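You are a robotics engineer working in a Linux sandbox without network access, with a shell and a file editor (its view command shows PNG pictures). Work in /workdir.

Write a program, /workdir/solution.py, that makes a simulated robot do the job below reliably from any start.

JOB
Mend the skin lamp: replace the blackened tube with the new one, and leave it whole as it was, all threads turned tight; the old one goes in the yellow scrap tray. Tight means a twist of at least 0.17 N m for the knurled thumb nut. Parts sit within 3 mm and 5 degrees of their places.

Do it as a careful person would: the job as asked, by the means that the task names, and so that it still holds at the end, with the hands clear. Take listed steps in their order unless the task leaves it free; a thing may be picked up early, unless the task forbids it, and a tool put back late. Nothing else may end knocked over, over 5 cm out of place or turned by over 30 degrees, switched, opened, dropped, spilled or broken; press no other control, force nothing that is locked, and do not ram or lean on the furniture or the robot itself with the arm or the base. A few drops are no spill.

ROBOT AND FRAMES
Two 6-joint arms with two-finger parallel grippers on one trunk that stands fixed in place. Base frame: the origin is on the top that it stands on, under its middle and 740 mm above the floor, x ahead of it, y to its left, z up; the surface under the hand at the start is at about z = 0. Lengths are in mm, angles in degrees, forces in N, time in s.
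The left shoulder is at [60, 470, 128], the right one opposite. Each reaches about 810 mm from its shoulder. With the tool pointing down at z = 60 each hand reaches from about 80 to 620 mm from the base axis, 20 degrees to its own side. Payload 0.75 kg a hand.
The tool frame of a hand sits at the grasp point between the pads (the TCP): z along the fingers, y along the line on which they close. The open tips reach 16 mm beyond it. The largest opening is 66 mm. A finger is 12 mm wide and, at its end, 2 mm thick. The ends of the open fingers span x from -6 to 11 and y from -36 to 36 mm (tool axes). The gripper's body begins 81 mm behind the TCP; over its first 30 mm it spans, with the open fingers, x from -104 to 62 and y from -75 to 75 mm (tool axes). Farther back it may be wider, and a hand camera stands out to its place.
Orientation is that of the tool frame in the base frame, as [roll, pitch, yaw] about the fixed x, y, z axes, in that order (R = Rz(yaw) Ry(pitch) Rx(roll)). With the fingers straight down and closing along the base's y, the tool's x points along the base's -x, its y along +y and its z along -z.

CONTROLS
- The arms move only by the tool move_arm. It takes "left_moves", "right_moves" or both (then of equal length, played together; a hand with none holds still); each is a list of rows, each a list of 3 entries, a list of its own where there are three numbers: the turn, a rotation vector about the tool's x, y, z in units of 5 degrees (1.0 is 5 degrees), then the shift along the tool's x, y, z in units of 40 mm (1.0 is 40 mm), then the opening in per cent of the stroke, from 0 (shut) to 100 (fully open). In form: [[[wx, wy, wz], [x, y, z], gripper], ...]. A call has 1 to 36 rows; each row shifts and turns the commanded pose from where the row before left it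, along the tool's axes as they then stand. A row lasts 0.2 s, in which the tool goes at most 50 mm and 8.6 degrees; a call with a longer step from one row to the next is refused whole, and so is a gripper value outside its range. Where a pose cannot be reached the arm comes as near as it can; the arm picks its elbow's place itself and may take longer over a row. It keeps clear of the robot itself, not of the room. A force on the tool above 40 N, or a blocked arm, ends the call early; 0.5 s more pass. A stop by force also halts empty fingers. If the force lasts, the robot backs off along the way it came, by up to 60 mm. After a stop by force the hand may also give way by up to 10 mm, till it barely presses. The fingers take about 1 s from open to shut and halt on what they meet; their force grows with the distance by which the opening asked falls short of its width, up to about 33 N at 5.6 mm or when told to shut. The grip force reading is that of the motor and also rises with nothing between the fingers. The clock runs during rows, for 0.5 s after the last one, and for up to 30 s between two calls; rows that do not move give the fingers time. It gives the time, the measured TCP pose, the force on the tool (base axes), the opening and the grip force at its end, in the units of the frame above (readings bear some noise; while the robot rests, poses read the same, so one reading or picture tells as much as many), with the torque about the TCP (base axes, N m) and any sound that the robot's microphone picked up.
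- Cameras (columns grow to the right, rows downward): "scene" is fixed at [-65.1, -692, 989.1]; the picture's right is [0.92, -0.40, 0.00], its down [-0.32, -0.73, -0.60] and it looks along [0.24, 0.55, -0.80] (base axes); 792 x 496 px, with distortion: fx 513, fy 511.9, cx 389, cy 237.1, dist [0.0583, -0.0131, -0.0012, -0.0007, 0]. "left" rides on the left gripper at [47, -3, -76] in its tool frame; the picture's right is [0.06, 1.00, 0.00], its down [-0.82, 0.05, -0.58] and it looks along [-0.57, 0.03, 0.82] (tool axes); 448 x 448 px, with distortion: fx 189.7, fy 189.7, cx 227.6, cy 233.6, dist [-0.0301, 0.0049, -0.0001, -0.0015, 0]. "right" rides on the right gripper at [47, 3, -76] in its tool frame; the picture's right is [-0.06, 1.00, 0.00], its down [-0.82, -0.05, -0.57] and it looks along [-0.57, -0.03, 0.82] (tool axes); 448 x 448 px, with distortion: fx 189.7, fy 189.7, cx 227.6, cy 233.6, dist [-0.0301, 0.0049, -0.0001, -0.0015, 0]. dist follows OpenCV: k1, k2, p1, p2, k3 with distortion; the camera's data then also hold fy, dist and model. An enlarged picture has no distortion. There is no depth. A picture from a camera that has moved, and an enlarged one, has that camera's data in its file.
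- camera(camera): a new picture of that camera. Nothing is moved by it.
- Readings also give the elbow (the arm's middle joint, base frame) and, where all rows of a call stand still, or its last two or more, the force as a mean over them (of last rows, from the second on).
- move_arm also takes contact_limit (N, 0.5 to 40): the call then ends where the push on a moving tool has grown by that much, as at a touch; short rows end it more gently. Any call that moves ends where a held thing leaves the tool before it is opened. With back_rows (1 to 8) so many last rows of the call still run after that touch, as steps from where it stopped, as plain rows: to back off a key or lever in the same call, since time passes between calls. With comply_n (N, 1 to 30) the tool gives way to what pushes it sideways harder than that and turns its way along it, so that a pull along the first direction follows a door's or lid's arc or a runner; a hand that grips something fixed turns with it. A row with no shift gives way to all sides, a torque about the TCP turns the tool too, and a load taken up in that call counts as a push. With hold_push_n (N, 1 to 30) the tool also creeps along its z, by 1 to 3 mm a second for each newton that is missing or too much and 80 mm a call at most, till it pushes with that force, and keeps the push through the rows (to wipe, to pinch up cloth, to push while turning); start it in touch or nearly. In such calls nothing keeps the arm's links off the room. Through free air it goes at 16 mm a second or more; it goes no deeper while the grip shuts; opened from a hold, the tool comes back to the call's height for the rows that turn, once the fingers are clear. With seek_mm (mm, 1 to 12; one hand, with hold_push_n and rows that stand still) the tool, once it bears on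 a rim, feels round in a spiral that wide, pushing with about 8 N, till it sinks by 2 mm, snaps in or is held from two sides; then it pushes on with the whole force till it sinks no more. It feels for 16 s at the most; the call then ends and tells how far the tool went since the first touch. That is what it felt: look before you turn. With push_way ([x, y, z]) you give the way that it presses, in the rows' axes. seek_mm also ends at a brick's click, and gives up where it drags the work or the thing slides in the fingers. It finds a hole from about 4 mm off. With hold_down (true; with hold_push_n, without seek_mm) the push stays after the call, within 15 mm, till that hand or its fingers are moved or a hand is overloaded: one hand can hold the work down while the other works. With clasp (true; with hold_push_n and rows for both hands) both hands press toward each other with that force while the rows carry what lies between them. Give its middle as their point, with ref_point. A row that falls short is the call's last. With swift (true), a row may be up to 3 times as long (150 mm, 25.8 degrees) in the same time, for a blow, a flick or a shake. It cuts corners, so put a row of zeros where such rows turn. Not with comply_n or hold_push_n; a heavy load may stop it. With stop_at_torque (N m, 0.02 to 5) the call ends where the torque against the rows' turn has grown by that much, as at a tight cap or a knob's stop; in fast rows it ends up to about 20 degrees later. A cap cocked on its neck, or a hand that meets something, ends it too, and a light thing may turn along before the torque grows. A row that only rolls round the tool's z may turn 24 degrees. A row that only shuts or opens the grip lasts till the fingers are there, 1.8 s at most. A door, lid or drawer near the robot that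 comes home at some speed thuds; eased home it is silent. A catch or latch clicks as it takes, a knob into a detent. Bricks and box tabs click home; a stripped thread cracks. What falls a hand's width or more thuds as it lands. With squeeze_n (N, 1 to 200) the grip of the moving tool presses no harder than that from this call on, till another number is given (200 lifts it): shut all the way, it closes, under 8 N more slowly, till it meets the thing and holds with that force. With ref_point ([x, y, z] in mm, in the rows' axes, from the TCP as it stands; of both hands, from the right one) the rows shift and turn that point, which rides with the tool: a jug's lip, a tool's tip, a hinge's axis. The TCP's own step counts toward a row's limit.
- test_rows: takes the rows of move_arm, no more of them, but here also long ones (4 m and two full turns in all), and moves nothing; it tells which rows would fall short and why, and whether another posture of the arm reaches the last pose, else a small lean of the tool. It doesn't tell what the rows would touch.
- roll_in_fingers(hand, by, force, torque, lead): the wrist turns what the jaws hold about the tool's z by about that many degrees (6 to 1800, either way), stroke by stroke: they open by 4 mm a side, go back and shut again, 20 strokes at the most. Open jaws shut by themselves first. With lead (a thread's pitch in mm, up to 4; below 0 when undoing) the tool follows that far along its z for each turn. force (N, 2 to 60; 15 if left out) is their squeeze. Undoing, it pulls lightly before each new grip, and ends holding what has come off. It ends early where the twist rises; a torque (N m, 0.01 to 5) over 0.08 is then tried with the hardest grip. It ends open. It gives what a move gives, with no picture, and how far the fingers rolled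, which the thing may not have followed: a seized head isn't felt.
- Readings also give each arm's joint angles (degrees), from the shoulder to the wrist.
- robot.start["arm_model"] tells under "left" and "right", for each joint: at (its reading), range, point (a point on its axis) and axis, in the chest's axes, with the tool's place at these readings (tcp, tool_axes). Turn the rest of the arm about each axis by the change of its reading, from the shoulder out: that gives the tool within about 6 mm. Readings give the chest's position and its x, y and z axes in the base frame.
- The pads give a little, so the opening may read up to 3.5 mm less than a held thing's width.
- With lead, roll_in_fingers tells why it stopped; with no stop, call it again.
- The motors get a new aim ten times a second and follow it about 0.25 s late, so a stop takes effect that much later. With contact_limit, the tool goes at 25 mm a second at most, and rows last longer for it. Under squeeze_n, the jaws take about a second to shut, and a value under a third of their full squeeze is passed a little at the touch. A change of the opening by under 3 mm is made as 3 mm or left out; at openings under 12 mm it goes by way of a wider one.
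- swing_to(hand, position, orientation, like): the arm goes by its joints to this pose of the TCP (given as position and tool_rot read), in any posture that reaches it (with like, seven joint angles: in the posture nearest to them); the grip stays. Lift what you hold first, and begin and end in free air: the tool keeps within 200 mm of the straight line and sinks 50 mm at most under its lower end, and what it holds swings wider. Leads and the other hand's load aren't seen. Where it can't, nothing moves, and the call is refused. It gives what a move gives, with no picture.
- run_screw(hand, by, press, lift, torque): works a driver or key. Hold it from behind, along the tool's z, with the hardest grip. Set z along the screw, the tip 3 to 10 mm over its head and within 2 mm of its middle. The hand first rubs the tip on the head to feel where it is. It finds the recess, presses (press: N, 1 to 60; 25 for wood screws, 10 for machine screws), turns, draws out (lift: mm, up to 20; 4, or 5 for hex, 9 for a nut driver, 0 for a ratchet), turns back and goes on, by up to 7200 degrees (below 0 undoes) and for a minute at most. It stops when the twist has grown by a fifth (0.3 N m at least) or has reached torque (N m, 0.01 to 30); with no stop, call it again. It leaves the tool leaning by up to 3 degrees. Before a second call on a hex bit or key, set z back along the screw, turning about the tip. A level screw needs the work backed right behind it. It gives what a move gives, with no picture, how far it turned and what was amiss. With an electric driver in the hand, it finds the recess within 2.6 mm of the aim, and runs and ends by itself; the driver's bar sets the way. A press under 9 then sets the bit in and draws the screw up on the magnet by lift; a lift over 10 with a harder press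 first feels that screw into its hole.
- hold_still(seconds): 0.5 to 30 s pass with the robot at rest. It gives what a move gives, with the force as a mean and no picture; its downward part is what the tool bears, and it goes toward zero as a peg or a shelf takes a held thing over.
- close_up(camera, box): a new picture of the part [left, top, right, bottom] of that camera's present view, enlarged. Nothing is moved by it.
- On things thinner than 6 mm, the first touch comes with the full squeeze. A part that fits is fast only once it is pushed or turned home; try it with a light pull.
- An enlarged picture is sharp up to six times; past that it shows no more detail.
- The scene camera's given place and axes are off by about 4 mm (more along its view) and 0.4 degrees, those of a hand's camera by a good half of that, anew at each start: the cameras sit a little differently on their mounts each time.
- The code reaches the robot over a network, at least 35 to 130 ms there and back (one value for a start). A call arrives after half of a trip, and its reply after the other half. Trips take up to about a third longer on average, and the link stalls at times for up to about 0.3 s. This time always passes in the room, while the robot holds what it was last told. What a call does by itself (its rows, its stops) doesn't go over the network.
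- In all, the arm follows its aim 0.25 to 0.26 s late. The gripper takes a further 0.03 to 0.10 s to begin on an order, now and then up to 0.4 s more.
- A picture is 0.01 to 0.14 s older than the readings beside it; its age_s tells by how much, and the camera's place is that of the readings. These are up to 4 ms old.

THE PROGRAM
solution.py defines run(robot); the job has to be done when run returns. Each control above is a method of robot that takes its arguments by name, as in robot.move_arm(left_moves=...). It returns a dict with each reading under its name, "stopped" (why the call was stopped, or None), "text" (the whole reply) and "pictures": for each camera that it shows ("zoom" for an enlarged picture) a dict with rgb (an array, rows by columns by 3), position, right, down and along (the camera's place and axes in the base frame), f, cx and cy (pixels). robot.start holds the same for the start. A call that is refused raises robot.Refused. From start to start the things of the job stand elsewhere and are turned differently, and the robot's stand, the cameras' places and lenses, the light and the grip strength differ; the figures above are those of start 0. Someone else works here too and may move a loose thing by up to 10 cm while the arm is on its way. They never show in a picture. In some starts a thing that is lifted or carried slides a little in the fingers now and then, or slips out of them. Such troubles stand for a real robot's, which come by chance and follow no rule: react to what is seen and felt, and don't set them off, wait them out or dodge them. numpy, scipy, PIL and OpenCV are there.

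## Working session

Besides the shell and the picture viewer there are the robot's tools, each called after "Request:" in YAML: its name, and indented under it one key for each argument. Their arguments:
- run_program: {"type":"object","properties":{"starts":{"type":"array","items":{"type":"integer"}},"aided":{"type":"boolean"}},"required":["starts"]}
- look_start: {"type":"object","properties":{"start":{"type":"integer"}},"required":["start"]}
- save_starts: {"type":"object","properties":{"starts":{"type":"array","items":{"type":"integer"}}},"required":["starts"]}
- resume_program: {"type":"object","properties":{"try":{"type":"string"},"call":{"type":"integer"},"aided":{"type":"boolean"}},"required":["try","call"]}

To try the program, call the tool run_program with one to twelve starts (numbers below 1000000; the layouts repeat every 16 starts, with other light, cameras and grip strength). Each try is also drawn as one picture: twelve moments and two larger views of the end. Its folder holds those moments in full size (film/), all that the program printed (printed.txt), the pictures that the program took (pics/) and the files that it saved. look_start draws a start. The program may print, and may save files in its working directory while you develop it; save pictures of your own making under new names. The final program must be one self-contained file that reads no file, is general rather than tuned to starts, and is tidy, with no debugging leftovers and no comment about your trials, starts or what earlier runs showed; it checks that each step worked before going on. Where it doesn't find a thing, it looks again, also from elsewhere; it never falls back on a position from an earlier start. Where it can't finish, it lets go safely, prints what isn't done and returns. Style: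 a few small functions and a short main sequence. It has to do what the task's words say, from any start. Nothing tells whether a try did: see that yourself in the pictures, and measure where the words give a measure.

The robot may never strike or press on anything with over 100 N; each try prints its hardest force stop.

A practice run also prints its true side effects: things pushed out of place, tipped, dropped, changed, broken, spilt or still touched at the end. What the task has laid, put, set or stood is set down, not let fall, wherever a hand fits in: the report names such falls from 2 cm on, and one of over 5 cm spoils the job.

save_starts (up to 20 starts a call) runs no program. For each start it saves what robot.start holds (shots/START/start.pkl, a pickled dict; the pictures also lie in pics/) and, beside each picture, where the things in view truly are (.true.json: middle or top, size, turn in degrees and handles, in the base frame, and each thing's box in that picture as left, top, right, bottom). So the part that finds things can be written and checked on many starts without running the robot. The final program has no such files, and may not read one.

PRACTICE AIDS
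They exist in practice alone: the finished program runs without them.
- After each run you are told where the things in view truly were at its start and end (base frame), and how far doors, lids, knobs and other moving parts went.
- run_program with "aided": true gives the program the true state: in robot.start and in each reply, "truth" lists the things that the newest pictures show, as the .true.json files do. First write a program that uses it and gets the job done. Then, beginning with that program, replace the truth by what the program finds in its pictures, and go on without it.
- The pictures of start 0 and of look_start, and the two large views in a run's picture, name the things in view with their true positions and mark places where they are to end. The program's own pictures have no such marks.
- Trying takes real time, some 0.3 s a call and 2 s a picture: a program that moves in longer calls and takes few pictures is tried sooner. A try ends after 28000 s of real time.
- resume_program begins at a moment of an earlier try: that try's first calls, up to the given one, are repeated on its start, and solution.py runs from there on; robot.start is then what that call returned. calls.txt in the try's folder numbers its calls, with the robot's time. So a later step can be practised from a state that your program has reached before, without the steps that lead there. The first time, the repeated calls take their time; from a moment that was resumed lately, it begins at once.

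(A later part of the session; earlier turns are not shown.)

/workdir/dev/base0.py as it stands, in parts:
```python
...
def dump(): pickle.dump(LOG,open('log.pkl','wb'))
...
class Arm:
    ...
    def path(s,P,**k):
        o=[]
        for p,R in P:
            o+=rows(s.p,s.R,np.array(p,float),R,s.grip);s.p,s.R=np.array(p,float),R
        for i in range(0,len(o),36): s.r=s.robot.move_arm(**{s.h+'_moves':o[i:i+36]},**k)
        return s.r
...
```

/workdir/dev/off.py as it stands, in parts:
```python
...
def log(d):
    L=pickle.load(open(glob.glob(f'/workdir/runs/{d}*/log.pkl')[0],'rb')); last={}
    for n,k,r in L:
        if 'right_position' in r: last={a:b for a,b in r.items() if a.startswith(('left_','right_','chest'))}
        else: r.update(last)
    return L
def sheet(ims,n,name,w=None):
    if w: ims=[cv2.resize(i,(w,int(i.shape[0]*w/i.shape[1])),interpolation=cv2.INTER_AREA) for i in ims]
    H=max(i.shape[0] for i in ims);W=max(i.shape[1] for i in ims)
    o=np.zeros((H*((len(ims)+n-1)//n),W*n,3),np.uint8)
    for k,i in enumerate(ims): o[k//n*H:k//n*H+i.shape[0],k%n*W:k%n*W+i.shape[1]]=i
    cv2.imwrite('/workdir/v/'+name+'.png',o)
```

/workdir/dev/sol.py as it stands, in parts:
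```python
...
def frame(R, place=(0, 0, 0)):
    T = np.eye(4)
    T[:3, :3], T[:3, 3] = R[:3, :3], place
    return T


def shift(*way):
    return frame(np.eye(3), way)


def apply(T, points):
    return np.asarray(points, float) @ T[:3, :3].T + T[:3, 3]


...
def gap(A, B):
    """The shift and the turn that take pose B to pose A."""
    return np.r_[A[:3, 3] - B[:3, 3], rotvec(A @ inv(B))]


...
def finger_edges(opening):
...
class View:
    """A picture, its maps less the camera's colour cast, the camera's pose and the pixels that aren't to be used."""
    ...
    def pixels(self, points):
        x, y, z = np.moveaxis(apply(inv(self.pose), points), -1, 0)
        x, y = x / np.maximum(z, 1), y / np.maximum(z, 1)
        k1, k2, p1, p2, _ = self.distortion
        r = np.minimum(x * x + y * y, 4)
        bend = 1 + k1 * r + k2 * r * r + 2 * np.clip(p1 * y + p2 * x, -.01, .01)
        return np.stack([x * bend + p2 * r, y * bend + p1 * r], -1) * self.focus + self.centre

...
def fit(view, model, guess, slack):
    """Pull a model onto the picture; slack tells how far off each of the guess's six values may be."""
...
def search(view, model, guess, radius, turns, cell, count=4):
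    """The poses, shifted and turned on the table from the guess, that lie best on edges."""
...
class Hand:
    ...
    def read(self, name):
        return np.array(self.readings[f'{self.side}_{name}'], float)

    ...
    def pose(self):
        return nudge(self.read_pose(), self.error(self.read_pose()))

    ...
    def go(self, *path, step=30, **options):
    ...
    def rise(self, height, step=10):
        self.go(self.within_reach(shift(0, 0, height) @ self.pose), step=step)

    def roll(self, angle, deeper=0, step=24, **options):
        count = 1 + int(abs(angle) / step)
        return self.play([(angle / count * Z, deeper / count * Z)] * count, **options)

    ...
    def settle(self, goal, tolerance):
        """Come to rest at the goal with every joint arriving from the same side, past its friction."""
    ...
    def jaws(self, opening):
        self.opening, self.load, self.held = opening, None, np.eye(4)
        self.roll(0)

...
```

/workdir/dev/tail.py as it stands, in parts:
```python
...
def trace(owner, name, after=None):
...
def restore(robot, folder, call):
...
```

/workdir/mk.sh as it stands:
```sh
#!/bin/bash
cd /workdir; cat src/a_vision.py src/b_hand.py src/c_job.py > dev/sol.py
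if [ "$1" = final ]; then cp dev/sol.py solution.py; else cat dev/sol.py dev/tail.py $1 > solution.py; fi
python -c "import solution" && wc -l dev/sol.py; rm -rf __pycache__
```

View /workdir/v/a.png

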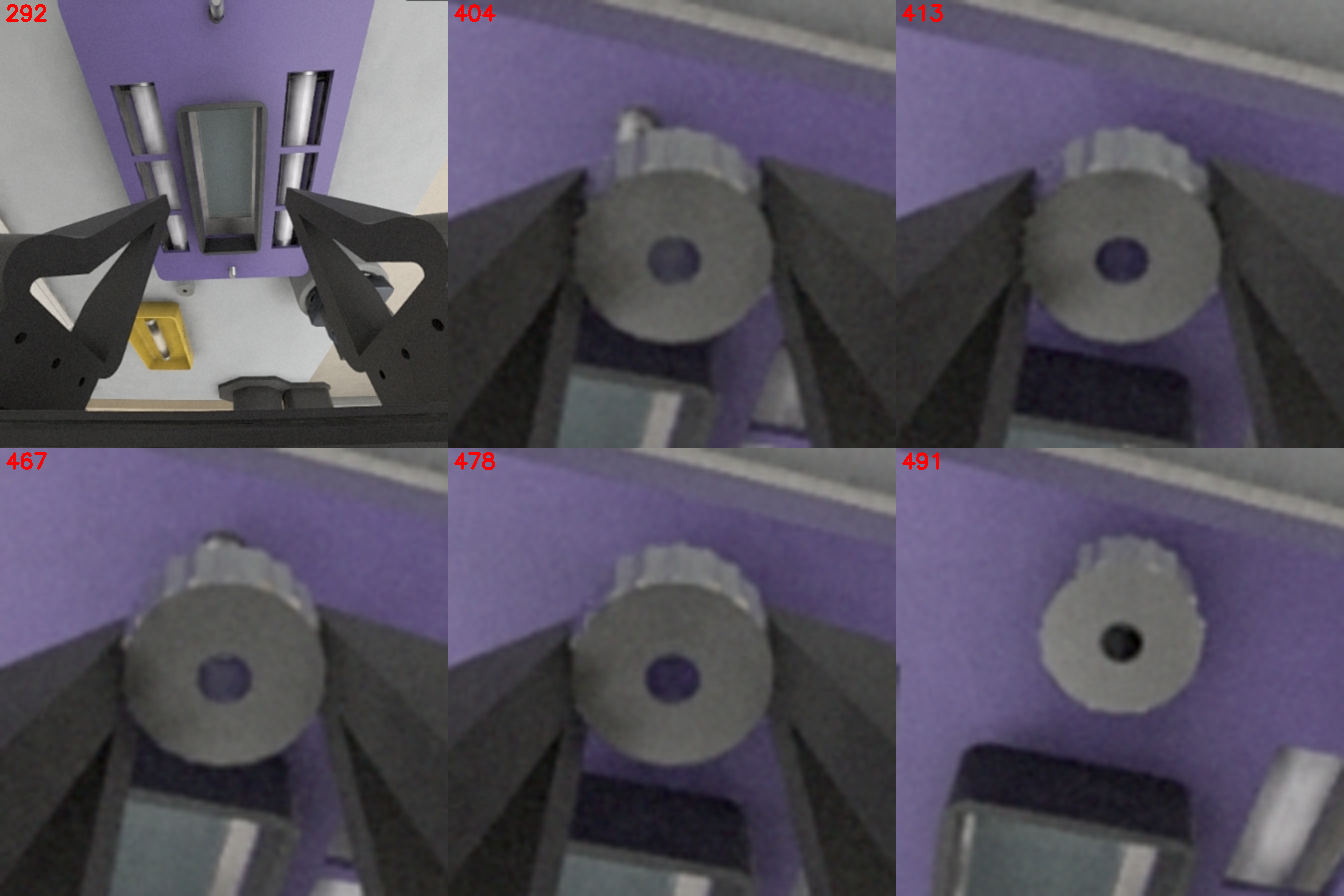

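```bash
cd /workdir && cat > dev/pecks.py <<'E'
import re,glob,sys,numpy as np,ast
np.set_printoptions(precision=2,suppress=True,linewidth=200)
rows=[]
for pat in sys.argv[1:]:
  for f in sorted(glob.glob(f'/workdir/runs/{pat}*/trace.txt')):
    on=False
    for l in open(f):
        if l.startswith('== put_on_nut'): on=True; stud=int(re.search(r'\[(-?\d+)',l)[1]); n=0; low=[]
        elif l.startswith('== straddle'): on=False
        if not on: continue
        m=re.match(r'  @\d+ (nut 10|lamp 20) (\[.*?\]) \[.*?\] (\[.*\])',l)
        if m:
            if m[1][0]=='n': nut=ast.literal_eval(m[2]); tn=ast.literal_eval(m[3])
            else: lamp=ast.literal_eval(m[2])
        if 'settle<line_up' in l or 'travel<line_up' in l: p0=np.array(ast.literal_eval(re.search(r'\[.*?\]',l)[0]))
        if 'lower<put_on_nut' in l: low.append(np.array(ast.literal_eval(re.search(r'\[.*?\]',l)[0])))
        if l.startswith('  short') and low:
            a=np.radians(lamp[5]); s=np.array(lamp[:2])+stud*np.array([np.cos(a),np.sin(a)])
            off=np.array(nut[:2])-s; sh=float(l.split()[1]); n+=1
            rows.append((f.split('/')[3],stud,n,sh,off,(low[0]-p0)[:2],(low[-1]-p0)[:2],len(low))); low=[]
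for stud in (87,-87):
    R=[r for r in rows if r[1]==stud]
    print(stud,'pecks',len(R),'ok',sum(r[3]<2.2 for r in R))
    for ok in (1,0):
        Q=[r for r in R if (r[3]<2.2)==ok]
        if Q:
            for nm,A in (('aim',np.array([r[4] for r in Q])),('drift',np.array([r[6] for r in Q])),('end',np.array([r[4]+r[6] for r in Q]))): print('  ',ok,nm,A.mean(0),A.std(0))
    print('  by n',[(n,sum(r[3]<2.2 for r in R if (r[2]-1)%5==n),sum(1 for r in R if (r[2]-1)%5==n)) for n in range(5)])
import cv2
im=np.full((600,1200,3),255,np.uint8)
for k in (0,1):
    for g in range(-3,4): cv2.line(im,(k*600+300+g*90,30),(k*600+300+g*90,570),(200,200,200) if g else (0,0,0)); cv2.line(im,(k*600+30,300+g*90),(k*600+570,300+g*90),(200,200,200) if g else (0,0,0))
    for r in rows:
        if r[1]==87:
            p=r[4]+k*r[5]; cv2.circle(im,(int(k*600+300+90*p[0]),int(300-90*p[1])),4,(0,160,0) if r[3]<2.2 else (0,0,255),-1)
cv2.imwrite('/workdir/v/a.png',im)
E
python dev/pecks.py 024 025 026 027 028
```

```text
87 pecks 56 ok 28
   1 aim [-0.07 -0.18] [0.29 0.46]
   1 drift [ 0.28 -0.17] [0.51 0.6 ]
   1 end [ 0.21 -0.36] [0.52 0.75]
   0 aim [0.11 0.13] [0.46 0.51]
   0 drift [ 0.08 -0.42] [0.4  0.77]
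   0 end [ 0.19 -0.29] [0.54 0.91]
  by n [(0, 21, 36), (1, 4, 9), (2, 1, 5), (3, 2, 4), (4, 0, 2)]
-87 pecks 35 ok 30
   1 aim [0.01 0.25] [0.39 0.52]
   1 drift [ 0.27 -0.03] [0.52 0.34]
   1 end [0.28 0.22] [0.58 0.54]
   0 aim [-0.01  1.33] [0.35 0.91]
   0 drift [ 0.06 -0.22] [0.44 1.23]
   0 end [0.05 1.11] [0.67 1.84]
  by n [(0, 29, 31), (1, 0, 1), (2, 0, 1), (3, 0, 1), (4, 1, 1)]
```

View /workdir/v/a.png

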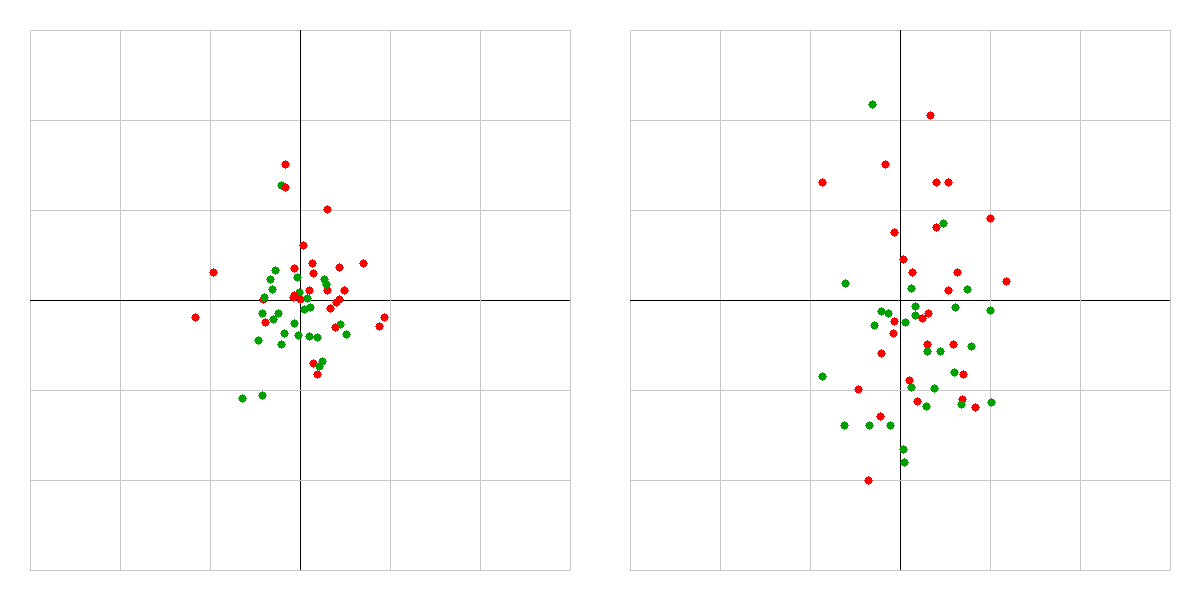

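```bash
cd /workdir && for r in runs/028_start1*; do echo $(basename $r) $(grep -m1 -A22 "short" $r/trace.txt | grep -E "roll<stroke|jaws<grip" | head -9 | sed -E 's/.*\[([-0-9.]+), ([-0-9.]+), ([-0-9.]+)\] J.*/(\1 \2)/'); done
python - <<'E'
import re,glob,ast,numpy as np,collections
S=collections.defaultdict(list); stuck=collections.Counter(); ends=[]
for f in sorted(glob.glob('/workdir/runs/02[5-8]*/trace.txt')):
    step=''; low=[]; z0=None
    for l in open(f):
        if l.startswith('== ') and l.split()[1] in ('survey','straddle_nut','take_off_nut','put_on_nut','take_off_cover','put_on_cover','pull_out_tube','scrap_tube','put_in_tube','sight_lamp'): step=l.split()[1]
        m=re.match(r'  @\d+ (.*) 20 \[.*?\] \[\((\d+), ([\d.]+)\)(?:, \((\d+), ([\d.]+))?',l)
        if m and '028' in f: S[m[1],step].append((float(m[3]),float(m[5] or 0)))
        m=re.match(r'  #(\d+) \S+ (.) (\S+) (\[.*?\]) J \S+ F (\[.*?\])',l)
        if m:
            z=ast.literal_eval(m[4])[2]
            if 'go<lower' in l: low.append((int(re.search(r"limit': (\d+)",l)[1]),round(z0-z,1),ast.literal_eval(m[5])[2],'force on' in l)); who=m[3].split('<')[-1]; num=m[1]
            z0=z
        if l.startswith('  short'):
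            sh=float(l.split()[1])
            for a,b in zip(low,low[1:]):
                if a[3] and b[1]>1: stuck[a[0],a[1]<1]+=1
            if sh>2 and who!='put_on_nut': ends.append((f.split('/')[3][:3]+f.split('/')[3][9:],num,step,who,sh,[x[1] for x in low]))
            low=[]
for k,v in S.items():
    v=np.array(v); print(k,len(v),np.percentile(v[:,0],[0,5,50]).round(2),'second',v[:,1].max())
print(stuck)
for e in ends: print(*e)
E
```

```text
028_start100 (136.1 -45.6) (135.9 -45.6) (136.5 -45.0) (136.1 -45.5) (136.1 -45.5) (133.4 -46.7) (134.0 -47.7) (134.6 -47.7) (132.5 -47.8)
028_start101 (135.3 -49.2) (135.7 -49.3) (136.9 -47.4) (136.3 -50.1) (136.4 -50.1) (133.4 -50.1) (134.9 -50.5) (136.0 -50.5) (133.6 -51.3)
028_start102 (136.7 -52.3) (137.1 -51.7) (138.6 -49.6) (143.4 -52.2) (139.7 -51.9) (136.6 -50.5) (136.7 -51.0) (136.3 -51.3)
028_start103 (126.3 -37.5) (126.5 -37.6) (126.7 -36.2) (126.4 -39.0) (126.8 -38.7) (121.7 -40.5) (125.3 -39.1) (125.0 -39.0) (123.5 -39.5)
028_start104 (131.6 -37.7) (131.3 -37.6) (131.6 -37.3) (132.3 -39.3) (132.4 -39.2) (128.5 -40.5) (131.3 -40.3) (131.4 -40.3) (129.7 -40.6)
028_start105 (135.8 -42.8) (135.8 -42.8) (136.0 -41.8) (135.6 -44.0) (135.6 -44.0) (131.0 -45.1) (134.4 -44.7) (134.2 -44.4) (132.3 -45.7)
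028_start106 (136.1 -55.0) (136.4 -55.0) (137.0 -53.6) (136.1 -56.3) (136.3 -56.4) (132.4 -56.7) (134.9 -56.3) (135.0 -56.2) (133.4 -56.2)
028_start107 (139.1 -52.7) (139.3 -52.9) (139.6 -52.6) (138.6 -55.7) (138.9 -55.6) (135.4 -56.8) (137.6 -55.5) (137.5 -55.3) (137.7 -55.1)
028_start108 (131.7 -40.0) (131.8 -39.8) (131.9 -39.3) (132.2 -40.5) (132.3 -40.5) (129.7 -42.3) (131.3 -42.7) (131.4 -42.7) (129.9 -43.7)
028_start109 (131.8 -36.2) (131.1 -36.3) (131.2 -35.2) (130.8 -38.6) (131.3 -38.7) (127.7 -39.6) (130.8 -39.7) (131.0 -39.4) (128.0 -40.1)
028_start110 (137.2 -48.5) (137.1 -48.5) (137.1 -48.5) (136.6 -49.9) (136.9 -50.0) (134.2 -51.4) (136.7 -51.1) (136.2 -51.5) (134.2 -52.7)
028_start111 (128.6 -39.2) (128.5 -39.4) (129.2 -38.3) (128.5 -40.1) (128.7 -40.4) (124.6 -40.9) (126.6 -41.0) (127.2 -40.9) (124.9 -41.4)
('lamp', 'survey') 34 [0.71 0.73 0.75] second 0.42
('lamp', 'straddle_nut') 154 [0.38 0.69 0.74] second 0.49
('nut', 'straddle_nut') 22 [0.61 0.62 0.75] second 0.0
('cover', 'take_off_cover') 36 [0.75 0.76 0.78] second 0.45
('lamp', 'pull_out_tube') 78 [0.64 0.73 0.82] second 0.6
('tray', 'scrap_tube') 31 [0.69 0.7  0.89] second 0.82
('old tube', 'scrap_tube') 11 [0.45 0.57 0.7 ] second 0.49
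('new tube', 'put_in_tube') 57 [0.88 0.95 0.97] second 0.88
('lamp', 'put_in_tube') 35 [0.5  0.53 0.79] second 0.71
('lamp', 'sight_lamp') 20 [0.79 0.8  0.85] second 0.6
('cover', 'put_on_cover') 42 [0.37 0.74 0.79] second 0.42
('lens', 'put_on_cover') 40 [0.81 0.85 0.98] second 0.76
('nut', 'put_on_nut') 67 [0.53 0.55 0.76] second 0.0
('lamp', 'put_on_nut') 90 [0.71 0.72 0.77] second 0.45
('nut', 'take_off_nut') 8 [0.85 0.85 0.88] second 0.0
Counter({(6, False): 19, (8, True): 14, (10, False): 4, (8, False): 3, (6, True): 1})
02533 124 take_off_nut is_upside_down 5.8 [5.3, 10.3, -1.1]
02536 502 put_on_nut is_upside_down 7.7 [9.3, -0.1, 0.1]
02537 222 scrap_tube scrap_tube 6.3 [38.8, -0.1, 0.2]
02537 375 put_on_nut is_upside_down 6.2 [1.9, 1.1, 4.3, 10.1, 0.0, 0.0]
02537 420 put_on_nut is_upside_down 6.2 [11.8, -0.2, 0.1]
02537 463 put_on_nut is_upside_down 6.7 [12.0, 0.8, 0.0]
02538 223 scrap_tube scrap_tube 6.3 [38.4, 0.0, 0.2]
02539 426 put_on_nut is_upside_down 6.1 [11.2, 0.1, 0.0]
02540 220 scrap_tube scrap_tube 2.8 [41.7, 0.0, 0.1]
02541 166 take_off_cover set_down 2.5 [32.0, -0.7, 0.6]
02541 223 scrap_tube scrap_tube 5.8 [40.7, -0.2, 0.0]
02543 183 take_off_nut is_upside_down 5.5 [10.8, -0.1, 0.2]
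02543 296 scrap_tube scrap_tube 2.5 [42.3, 0.1, -0.1]
02637 79 straddle_nut set_down 2.7 [30.9, 0.0, -0.2]
02637 163 straddle_nut set_down 2.6 [27.6, -0.1, 0.0]
02643 161 take_off_nut is_upside_down 5.4 [9.7, 0.0, -0.1]
02643 251 straddle_nut set_down 2.2 [28.0, 0.1, 0.2]
02648 80 straddle_nut set_down 2.6 [5.1, -0.5, 27.4, 0.0]
02648 247 scrap_tube scrap_tube 9.2 [37.3, 0.0, 0.0]
02649 144 straddle_nut set_down 2.3 [28.1, 0.2, 0.3]
02650 132 take_off_nut set_down 6.5 [27.8, 0.0, 0.1]
02650 165 take_off_nut set_down 4.5 [25.6, 0.1, 0.1]
02650 207 take_off_nut is_upside_down 5.1 [11.6, -0.1, 0.1]
02650 293 straddle_nut set_down 2.3 [27.3, 0.0, 0.2]
02650 370 scrap_tube scrap_tube 4.7 [39.7, -0.1, -0.1]
02651 78 straddle_nut set_down 2.2 [27.9, 0.9, 0.0]
02651 144 straddle_nut set_down 3.6 [26.6, 0.0, 0.0]
02652 201 take_off_nut is_upside_down 9.7 [6.0, 0.0, 0.0]
02652 220 take_off_nut reach 2.7 [22.2, 0.0, 0.0]
02652 292 straddle_nut set_down 3.5 [26.3, 0.0, 0.0]
02652 743 put_on_nut reach 19.2 [25.1, 0.2, 0.0]
02652 866 put_on_nut reach 19.4 [26.8, 0.1, 0.0]
02652 986 put_on_nut reach 19.5 [25.0, 0.0, -0.1]
02733 140 take_off_nut set_down 9.7 [19.1, 0.0, 0.0]
02733 164 take_off_nut is_upside_down 7.4 [8.7, -0.1, 0.1]
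02737 151 straddle_nut set_down 2.4 [28.8, 0.0, 0.0]
02737 173 take_off_cover set_down 6.3 [29.2, 0.3, 0.0]
02737 266 scrap_tube reach 4.8 [30.6, -1.9, 3.8, -1.5]
02737 311 scrap_tube reach 6.0 [23.6, 0.9, -0.2]
02737 363 scrap_tube reach 14.8 [17.2, 0.0, 0.0]
02737 396 scrap_tube reach 10.6 [24.1, 0.1, 0.0]
02737 445 scrap_tube reach 10.3 [22.9, 0.0, -0.1]
02737 495 scrap_tube reach 8.6 [24.2, 0.1, 0.1]
02737 549 scrap_tube reach 15.0 [19.9, -0.1, -0.2]
02741 202 take_off_nut reach 3.5 [40.8, -0.1, -0.1]
02741 225 take_off_nut is_upside_down 10.9 [5.8, 0.0, 0.0]
02741 240 take_off_nut reach 3.5 [22.8, 0.1, 0.0]
02741 311 straddle_nut set_down 3.6 [27.9, 0.0, 0.0]
02741 333 take_off_cover set_down 2.7 [33.5, -0.3, 0.3]
02751 158 take_off_nut is_upside_down 7.6 [3.9, 0.1, -0.2]
02751 237 straddle_nut set_down 2.6 [28.5, 0.0, 0.1]
02751 332 put_in_tube reach 3.7 [29.4, 0.1, 0.0]
02752 83 straddle_nut set_down 2.2 [30.8, 0.1, 0.0]
02752 149 straddle_nut set_down 2.4 [27.7, 0.1, 0.0]
02752 320 scrap_tube reach 13.6 [23.0, 0.0, 0.3]
02754 193 take_off_nut is_upside_down 7.9 [9.1, 0.0, -0.1]
02754 303 take_off_cover set_down 4.1 [31.3, 0.1, 0.0]
02755 120 take_off_nut reach 40.6 [4.6, 0.0, -0.1]
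02755 196 take_off_nut is_upside_down 6.0 [11.9, -0.3, 0.0]
02755 372 scrap_tube reach 8.5 [24.7, 0.0, -0.1]
02755 402 scrap_tube reach 8.4 [29.4, -0.3, 0.4]
02755 439 scrap_tube reach 13.9 [19.5, 0.1, -0.1]
02755 472 scrap_tube reach 9.9 [28.1, 0.0, 0.0]
02755 506 scrap_tube reach 9.3 [27.4, 0.0, 0.0]
02755 538 scrap_tube reach 7.2 [26.4, 0.1, -0.2]
02755 570 scrap_tube reach 14.3 [23.4, 0.0, -0.4]
028100 146 straddle_nut set_down 3.4 [26.9, 0.1, 0.1]
028100 320 put_on_nut is_upside_down 5.3 [10.3, -0.3, 0.1]
028100 464 put_on_nut reach 2.6 [28.1, -0.5, 0.0]
028101 150 straddle_nut set_down 2.6 [26.8, 0.0, 0.1]
028101 172 take_off_cover set_down 10.1 [24.5, -0.2, 0.1]
028102 32 straddle_nut reach 4.5 [19.2, 0.0, 0.1]
028102 150 take_off_nut is_upside_down 15.1 [0.2, 0.1, 0.0]
028102 163 take_off_nut reach 6.7 [18.4, 0.0, 0.0]
028102 194 take_off_nut reach 7.8 [17.3, -0.1, 0.0]
028103 223 scrap_tube scrap_tube 3.0 [42.0, 0.0, 0.0]
028104 144 straddle_nut set_down 2.5 [26.5, 0.0, 0.0]
028105 82 straddle_nut set_down 2.7 [31.3, -0.1, 0.0]
028105 150 straddle_nut set_down 3.0 [26.0, 0.1, 0.1]
028105 171 take_off_cover set_down 2.9 [32.6, -0.6, -0.1]
028105 301 put_on_nut reach 3.1 [24.3, 0.1, -0.2]
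028106 85 straddle_nut set_down 2.6 [32.9, -0.2, 0.0]
028106 150 straddle_nut set_down 3.0 [27.4, -0.1, 0.0]
028107 150 straddle_nut set_down 2.3 [28.1, 0.0, 0.0]
028108 81 straddle_nut set_down 2.6 [32.0, 0.1, -0.3]
028108 146 straddle_nut set_down 2.1 [29.2, 0.1, 0.0]
028108 426 put_on_nut reach 2.8 [25.5, 0.1, 0.0]
028109 146 straddle_nut set_down 3.3 [27.4, 0.0, 0.0]
028109 167 take_off_cover set_down 8.8 [28.0, -0.4, 0.0]
028110 154 straddle_nut set_down 3.4 [28.2, 0.0, 0.4]
028110 259 scrap_tube scrap_tube 4.7 [41.0, -0.1, 0.1]
028110 289 put_in_tube reach 3.8 [30.0, 0.1, -0.1]
028111 81 straddle_nut set_down 2.6 [8.7, 22.5, 0.0]
028111 149 straddle_nut set_down 2.5 [28.3, 0.0, 0.1]
```

```bash
cd /workdir && python - <<'E'
import sys; sys.path.insert(0,'/workdir/dev')
from off import *
L=log('028_start102')
for i in list(range(29,47))+[147,148,149,150]:
    r=L[i][2]; print(i,r['right_joint angles'],r['right_tool_rot'],r['right_moment'], (r['stopped'] or '')[30:110])
print(L[39][1]); print(L[39][2]['text'][-400:])
E
```

```text
29 [79.6, 18.4, 0.0, 93.8, 0.9, 68.7, 154.1] [-178.9, 0.5, 105.0] [0.04, -0.11, 0.04] 
30 [79.4, 20.0, 0.0, 95.5, 0.9, 65.3, 153.9] [-179.0, 0.3, 105.0] [-0.01, -0.02, -0.04] : the force on the tool changed by as much as was asked; the commanded pose now 
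31 [79.4, 19.9, 0.0, 95.6, 0.9, 65.1, 153.7] [-179.0, 0.2, 105.2] [0.36, -0.22, 0.06]  the force on the tool changed by as much as was asked; the commanded pose now l
32 [79.4, 19.8, 0.0, 95.7, 0.9, 65.3, 153.7] [-178.9, 0.4, 105.2] [0.31, -0.14, 0.03]  the force on the tool changed by as much as was asked; the commanded pose now l
33 [79.4, 19.8, 0.0, 95.7, 0.9, 65.3, 153.7] [-178.9, 0.4, 105.2] [0.26, -0.11, 0.04] 
34 [79.2, 19.8, 0.0, 95.7, 0.9, 65.6, 135.8] [-178.7, 0.2, 123.0] [-0.3, 0.0, 0.07] 
35 [79.2, 19.8, 0.0, 95.7, 0.8, 65.4, 135.6] [-178.9, 0.2, 123.3] [0.32, -0.05, -0.01] 
36 [79.0, 19.7, 0.0, 95.9, 1.0, 64.5, 106.1] [-179.7, -0.8, 152.4] [-0.52, 0.3, -0.14] 
37 [79.0, 19.7, 0.0, 95.9, 1.0, 64.5, 105.9] [-179.7, -0.8, 152.6] [0.2, 0.06, -0.1] 
38 [79.0, 19.7, 0.0, 95.8, 1.0, 64.5, 105.4] [-179.7, -0.8, 153.2] [0.28, -0.02, -0.03] 
39 [78.5, 19.7, 0.0, 95.9, 0.5, 65.0, 133.5] [-179.3, 0.1, 124.8] [0.03, 0.12, 0.13] 
40 [78.9, 19.7, 0.0, 95.9, 0.7, 65.1, 134.6] [-179.1, 0.0, 124.0] [-0.36, 0.07, 0.13] 
41 [79.3, 19.7, 0.0, 95.8, 0.8, 65.0, -134.0] [-179.8, 0.9, 32.9] [0.19, -0.18, -0.1] 
42 [79.3, 19.7, 0.0, 95.8, 0.8, 65.0, -134.5] [-179.9, 0.9, 33.5] [0.34, -0.22, -0.08] 
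43 [79.3, 19.7, 0.0, 95.8, 0.8, 65.1, -134.9] [-179.9, 1.0, 33.8] [0.37, -0.16, 0.0] 
44 [79.3, 19.7, 0.0, 95.8, 0.8, 65.1, -134.9] [-179.9, 0.9, 33.8] [0.0, 0.12, -0.03] 
45 [79.3, 19.8, 0.0, 95.6, 0.9, 65.3, 134.2] [-178.9, 0.0, 124.6] [0.28, -0.13, 0.03] 
46 [79.3, 19.8, 0.0, 95.6, 0.9, 65.4, 134.7] [-178.9, 0.0, 124.2] [-0.2, -0.04, 0.05] 
147 [77.8, 18.2, 0.0, 94.6, 0.5, 67.8, -12.3] [179.4, -0.5, -90.2] [-0.19, 0.03, 0.02] 
148 [77.7, 18.3, 0.0, 94.6, 0.6, 67.6, -12.5] [179.4, -0.2, -90.1] [0.03, 0.09, -0.04]  the force on the tool changed by as much as was asked; the commanded pose now l
149 [77.7, 18.3, 0.0, 94.6, 0.7, 67.5, -12.8] [179.3, -0.2, -89.8] [0.16, 0.1, -0.01]  the force on the tool changed by as much as was asked; the commanded pose now l
150 [77.7, 18.2, 0.0, 94.7, 0.7, 67.4, -12.7] [179.3, -0.1, -89.9] [0.04, 0.08, -0.01]  the force on the tool changed by as much as was asked; the commanded pose now l
{'right_moves': [[[0.0, 0.0, 2.9599999999999995], [0.0, 0.0, 0.0225], 51.515151515151516], [[0.0, 0.0, 2.9599999999999995], [0.0, 0.0, 0.0225], 51.515151515151516]]}
l_rot: [-179.3, 0.1, 124.8]
right_contact_force: [2.5, -1.6, 8.7]
right_moment: [0.03, 0.12, 0.13]
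right_width: 34.2
right_grasp_force: 1.5
right_joint angles: [78.5, 19.7, 0.0, 95.9, 0.5, 65.0, 133.5]
right_elbow: [91.0, -315.9, 389.9]
right joints allow a turn about the tool's z of: [40.0, -310.0]
chest position: [-0.0, -0.0, 127.9]
chest axes: [[1.0, 0.0, 0.0], [0.0, 1.0, 0.0], [0.0, 0.0, 1.0]]
```

```bash
cd /workdir && cat > dev/x3.py <<'E'
def _run(robot):
    job, steps = restore(robot, '028_start102', 32)
    hand = job.right; hand.opening = 34; hand.tilt = np.array([-.73, -.67, 0]); hand.sag = -9.2
    goal = hand.pose; goal[2, 3] = 66
    def show(t): print(t, hand.read('position'), hand.read('contact_force'), hand.read('joint angles'))
    for limit in (12, 14, 17, 20, 24):
        hand.go(goal, step=2.5, contact_limit=limit); show(limit)
    for k in range(2):
        hand.rise(20); hand.settle(shift(0, 0, 24) @ goal, 1); show('hover')
        hand.jaws(40); hand.jaws(34)
        hand.go(shift(0, 0, 15) @ goal, step=2.5); show('stop')
        hand.roll(0)
        for limit in (3, 6, 8, 10, 12, 14, 17, 20):
            s = hand.go(goal, step=2.5, contact_limit=limit); show((limit, s))
            if not s: break
E
./mk.sh dev/x3.py
```

```text
1057 dev/sol.py
```

Request:
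resume_program:
  try: "028_start102"
  call: 32

```text
start 102: the program ran to its end; ended at 87 s after 24 calls; force stops 0; side effects: none; picture: runs/029_start102/film.png
truly, at the start (base frame, mm): lamp front cover middle [134.0, -130.0, 43.0], turned -90.0 degrees; white tube middle [84.0, -130.0, 30.0], turned -90.0 degrees; new tube middle [337.0, -359.0, 11.0], turned -17.0 degrees; knurled thumb nut middle [134.0, -43.0, 53.0], turned -90.0 degrees; knurled thumb nut middle [134.0, -217.0, 53.0], turned -90.0 degrees; blackened tube middle [184.0, -130.0, 30.0], turned -90.0 degrees; yellow scrap tray top [254.0, 160.0, 4.0], turned -90.0 degrees; leaflet middle [480.0, -68.0, 133.0], turned -101.0 degrees; yellow scrap tray middle [254.0, 160.0, 14.0], turned -90.0 degrees; tube packing rest middle [372.0, -406.0, 10.0], turned -124.0 degrees; skin lamp body middle [134.0, -198.0, 28.0], turned -90.0 degrees
truly, at the end (base frame, mm): lamp front cover middle [134.0, -130.0, 43.0], turned -90.0 degrees; white tube middle [84.0, -130.0, 30.0], turned -90.0 degrees; new tube middle [337.0, -359.0, 11.0], turned -17.0 degrees; knurled thumb nut middle [134.0, -43.0, 53.0], turned -90.0 degrees; knurled thumb nut middle [134.0, -217.0, 53.0], turned -90.0 degrees; blackened tube middle [184.0, -130.0, 30.0], turned -90.0 degrees; yellow scrap tray top [254.0, 160.0, 4.0], turned -90.0 degrees; skin lamp body middle [134.0, -198.0, 28.0], turned -90.0 degrees; yellow scrap tray middle [254.0, 160.0, 14.0], turned -90.0 degrees; leaflet middle [480.0, -68.0, 133.0], turned -101.0 degrees; lens tissue box middle [559.0, 420.0, 25.0], turned -79.0 degrees; tube packing rest middle [372.0, -406.0, 10.0], turned -124.0 degrees
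12 [135.5 -50.8  61.2] [0.7 3.6 8.1] [ 79.4  19.8   0.   95.7   0.9  65.2 153.9]
14 [135.5 -50.9  61.1] [-0.7 -2.2 10.7] [ 79.4  19.6   0.   96.1   0.9  64.6 153.9]
17 [135.5 -50.9  61.1] [ 0.  -4.4 14.4] [ 79.4  19.6   0.   96.1   0.9  64.6 153.9]
20 [135.6 -50.9  61.1] [-2.4 -9.2 19.4] [ 79.4  19.6   0.   96.1   0.9  64.7 153.9]
24 [135.6 -50.9  61.1] [ -2.8 -15.2  23.8] [ 79.4  19.6   0.   96.1   0.9  64.7 153.9]
hover [134.9 -51.4  82.6] [1.2 3.8 3.5] [ 79.5  18.    0.   94.1   0.9  68.4 153.8]
stop [135.6 -50.5  73.5] [1.1 1.9 4.7] [ 79.3  18.8   0.   94.7   1.1  67.  153.9]
(3, True) [135.8 -50.2  61.4] [-0.8 -3.4 -0.6] [ 79.3  19.8   0.   95.7   1.1  65.1 153.9]
(6, True) [135.3 -52.8  61.4] [-0.2 -1.4  0.1] [ 79.3  19.8   0.   95.6   1.1  65.8 153.8]
(8, False) [135.8 -52.   61.3] [-0.5 -8.   3.5] [ 79.3  19.8   0.   95.6   1.   65.6 153.7]
hover [135.2 -50.7  83. ] [1.3 0.6 5.3] [ 79.4  18.1   0.   93.8   0.9  68.6 154.1]
stop [134.9 -51.5  72.9] [0.1 1.7 4.7] [ 79.4  18.8   0.   94.9   1.1  67.  153.8]
(3, True) [135.3 -50.8  61.3] [-0.9 -4.3 -0.2] [ 79.3  19.8   0.   95.7   1.2  65.2 153.7]
(6, False) [135.7 -51.5  61.3] [0.6 2.  3.3] [ 79.3  19.8   0.   95.7   1.   65.4 153.7]
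calls 24 real 40
```

```bash
cd /workdir && cat > dev/cal.py <<'E'
import sys; sys.path.insert(0,'/workdir/dev')
from off import *
from sol import *
ims=[]
for d in sys.argv[1:]:
    L=log(d)
    for side,i in (('left',3),('right',8)):
        s=L[0][2]; P=frame(Rotation.from_euler('xyz',s[side+'_tool_rot'],degrees=True).as_matrix(),s[side+'_position'])
        eye=inv(P)@View(s['pictures'][side]).pose
        r=L[i][2]; v=View(r['pictures']['zoom']); v.pose=eye; w=r[side+'_width']
        f=fit(v,lambda e:finger_edges(w),np.eye(4),(2,2,2,.15,.15,.15))
        print(d,side,eye[:3,3],gap(f.pose,np.eye(4)),round(f.share,2),round(s['pictures'][side]['f'],1))
        if side=='right' and len(ims)<3:
            im=(255*(r['pictures']['zoom']['rgb'][:,:,::-1]/255.)**.6).astype(np.uint8).copy()
            for T,c in ((np.eye(4),(0,0,255)),(f.pose,(0,255,0))):
                for p in v.pixels(apply(T,finger_edges(w)[0].points)): cv2.circle(im,tuple(int(x) for x in p.round()),1,c,-1)
            ims.append(im)
sheet(ims,3,'a',500)
E
python dev/cal.py 028_start102 028_start100 028_start103 028_start101 028_start104 028_start105 028_start106 028_start107 028_start108 028_start109 028_start110 028_start111
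```

```text
028_start102 left [ 46.29  -4.07 -75.34] [ 3.28 -1.68 -1.35 -0.01 -0.09  0.05] 0.98 189.7
028_start102 right [ 46.96   2.27 -75.46] [ 1.4  -0.18 -2.6  -0.02 -0.04  0.01] 0.57 189.7
028_start100 left [ 46.41  -3.77 -75.72] [-1.71 -2.14  3.34  0.04 -0.1   0.06] 0.97 189.7
028_start100 right [ 47.03   2.45 -75.04] [-0.44 -0.75  5.83 -0.02 -0.12 -0.09] 1.0 189.7
028_start103 left [ 46.62  -3.87 -75.26] [-2.07 -0.45  0.95  0.01 -0.06  0.13] 0.98 189.7
028_start103 right [ 46.98   2.55 -75.08] [-0.89 -2.46 -2.12 -0.06 -0.09 -0.09] 1.0 189.7
028_start101 left [ 46.54  -3.83 -75.36] [-0.68  1.   -0.5   0.02 -0.07 -0.02] 0.37 189.7
028_start101 right [ 46.7    2.33 -75.33] [-0.48  0.84  1.69 -0.08 -0.08  0.  ] 0.94 189.7
028_start104 left [ 46.5   -3.95 -75.57] [-2.27 -1.12  4.15 -0.02 -0.07  0.1 ] 0.97 189.7
028_start104 right [ 47.12   2.41 -75.34] [ 3.54 -0.48  0.44  0.08  0.03 -0.22] 0.97 189.7
028_start105 left [ 46.36  -4.07 -75.37] [ 0.28 -0.39  0.14  0.03 -0.03 -0.01] 0.31 189.7
028_start105 right [ 47.05   2.24 -75.06] [ 1.86 -2.54  1.54 -0.05 -0.03 -0.02] 0.94 189.7
028_start106 left [ 46.69  -4.05 -75.68] [ 0.8   0.6  -2.22 -0.05 -0.04  0.21] 0.95 189.7
028_start106 right [ 47.02   2.61 -75.05] [-1.46  0.35  1.81 -0.02 -0.02 -0.12] 0.96 189.7
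028_start107 left [ 46.16  -3.64 -75.38] [-2.13  0.39 -0.23 -0.03 -0.06  0.14] 0.98 189.7
028_start107 right [ 47.35   2.16 -75.06] [-1.18 -1.14  3.66 -0.05 -0.1  -0.1 ] 1.0 189.7
028_start108 left [ 46.78  -3.72 -75.19] [-0.76 -0.37  6.95  0.07 -0.09 -0.01] 0.96 189.7
028_start108 right [ 46.92   2.44 -75.36] [ 1.73 -1.04  0.67 -0.11 -0.1  -0.02] 0.99 189.7
028_start109 left [ 46.29  -3.87 -75.69] [-0.7  -0.59  4.12  0.03 -0.09  0.1 ] 0.97 189.7
028_start109 right [ 47.19   2.69 -75.34] [ 2.58  0.89 -3.1  -0.06 -0.09 -0.1 ] 0.84 189.7
028_start110 left [ 46.78  -4.23 -75.58] [-0.43  0.14 -0.21  0.01 -0.05 -0.01] 0.37 189.7
028_start110 right [ 46.89   2.14 -75.18] [-0.49  0.68  0.66 -0.01 -0.04 -0.13] 1.0 189.7
028_start111 left [ 46.34  -3.75 -75.57] [-0.94  1.18  2.18 -0.03 -0.12  0.03] 0.99 189.7
028_start111 right [ 47.82   2.55 -74.65] [ 4.11  0.63  1.9   0.06 -0.06 -0.05] 0.67 189.7
```

View /workdir/v/a.png

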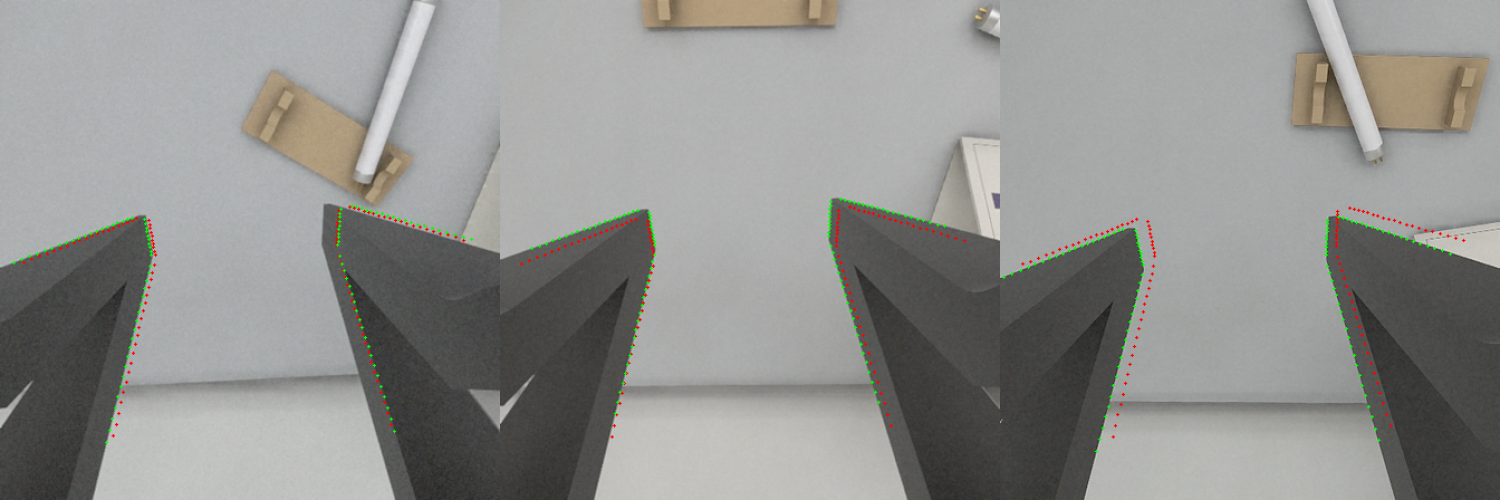

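```bash
cd /workdir && cat > dev/cal.py <<'E'
import sys,time; sys.path.insert(0,'/workdir/dev')
from off import *
from sol import *
import os
C='/workdir/dev/cal.pkl'; D=pickle.load(open(C,'rb')) if os.path.exists(C) else {}
for d in [g.split('/')[-1] for p in sys.argv[1:] for g in sorted(glob.glob('/workdir/runs/'+p+'*'))]:
    if (d,'left') in D: continue
    L=log(d)
    for side,i in (('left',3),('right',8)):
        s=L[0][2]; P=frame(Rotation.from_euler('xyz',s[side+'_tool_rot'],degrees=True).as_matrix(),s[side+'_position'])
        D[d,side]=inv(P)@View(s['pictures'][side]).pose,L[i][2]['pictures']['zoom'],L[i][2][side+'_width']
pickle.dump(D,open(C,'wb')); A=[]
for k,(eye,pic,w) in D.items():
    v=View(pic); v.pose=eye; t=time.time(); e=finger_edges(w)
    F=[fit(v,lambda eye:e,shift(*eye[:3,:3]@o),(4,4,4,.15,.15,.15)) for o in product((-3,0,3),(-3,0,3),(-8,0,8))]
    f=max(F,key=lambda f:f.count); g=fit(v,lambda eye:e,np.eye(4),(2,2,2,.15,.15,.15))
    n=sum(norm(gap(x.pose,f.pose)[:3])<.6 for x in F); A.append(np.r_[f.pose[:3,3]@eye[:3,:3],f.share,n,time.time()-t])
    if g.share<.85 or f.share<.9 or n<3 or norm(gap(f.pose,g.pose))>.7: print(k,A[-1],'old',round(g.share,2),gap(f.pose,g.pose)[:3])
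A=np.array(A); print(len(A),A.mean(0),A.std(0),A.min(0),A.max(0))
E
python dev/cal.py 028 027 026 025
```

```text
Traceback (most recent call last):
  File "/workdir/dev/cal.py", line 11, in <module>
    D[d,side]=inv(P)@View(s['pictures'][side]).pose,L[i][2]['pictures']['zoom'],L[i][2][side+'_width']
                                                    ~~~~~~~~~~~~~~~~~~~^^^^^^^^
KeyError: 'zoom'
```

```bash
cd /workdir && sed -i "s/    for side,i in (('left',3),('right',8)):/    for side in ('left','right'):\n        i=[j for j,(n,k,r) in enumerate(L) if n=='close_up' and k['camera']==side][0]/" dev/cal.py && python dev/cal.py 028 027 026 025
```

```text
('028_start101', 'left') [-3.78 -0.61 -1.29  1.   11.    0.66] old 0.37 [ 1.69 -4.85 -0.21]
('028_start102', 'right') [-2.   -2.    7.1   1.   10.    0.69] old 0.57 [-3.72 -1.96  9.56]
('028_start105', 'left') [-4.22  0.9  -0.63  1.    9.    0.68] old 0.31 [-0.91 -3.8  -1.18]
('028_start109', 'right') [ 0.73 -0.37 -4.05  0.84 12.    0.55] old 0.84 [ 0.    0.   -0.01]
('028_start110', 'left') [-4.03 -1.62  1.8   0.99  8.    0.56] old 0.37 [ 0.49 -4.17  2.61]
('028_start111', 'right') [ 0.39 -4.49 -0.82  0.68  8.    0.63] old 0.67 [ 0.   -0.    0.01]
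('027_start37', 'right') [-1.8  -5.48 -2.63  1.   10.    0.65] old 0.21 [ 5.51 -1.7   0.73]
('026_start37', 'right') [-1.8  -5.48 -2.61  1.   10.    0.61] old 0.28 [ 2.37 -0.64  2.28]
('025_start37', 'right') [-1.8  -5.48 -2.62  1.   10.    0.51] old 0.28 [ 2.32 -0.62  2.2 ]
('025_start40', 'right') [-1.    1.08 -3.17  0.89 13.    0.62] old 0.89 [ 0.01 -0.   -0.07]
72 [-0.79 -0.94  0.51  0.97 14.18  0.58] [1.32 1.66 2.76 0.05 2.64 0.09] [-4.22 -5.48 -5.42  0.68  8.    0.45] [ 1.46  2.07  7.1   1.   20.    0.83]
```

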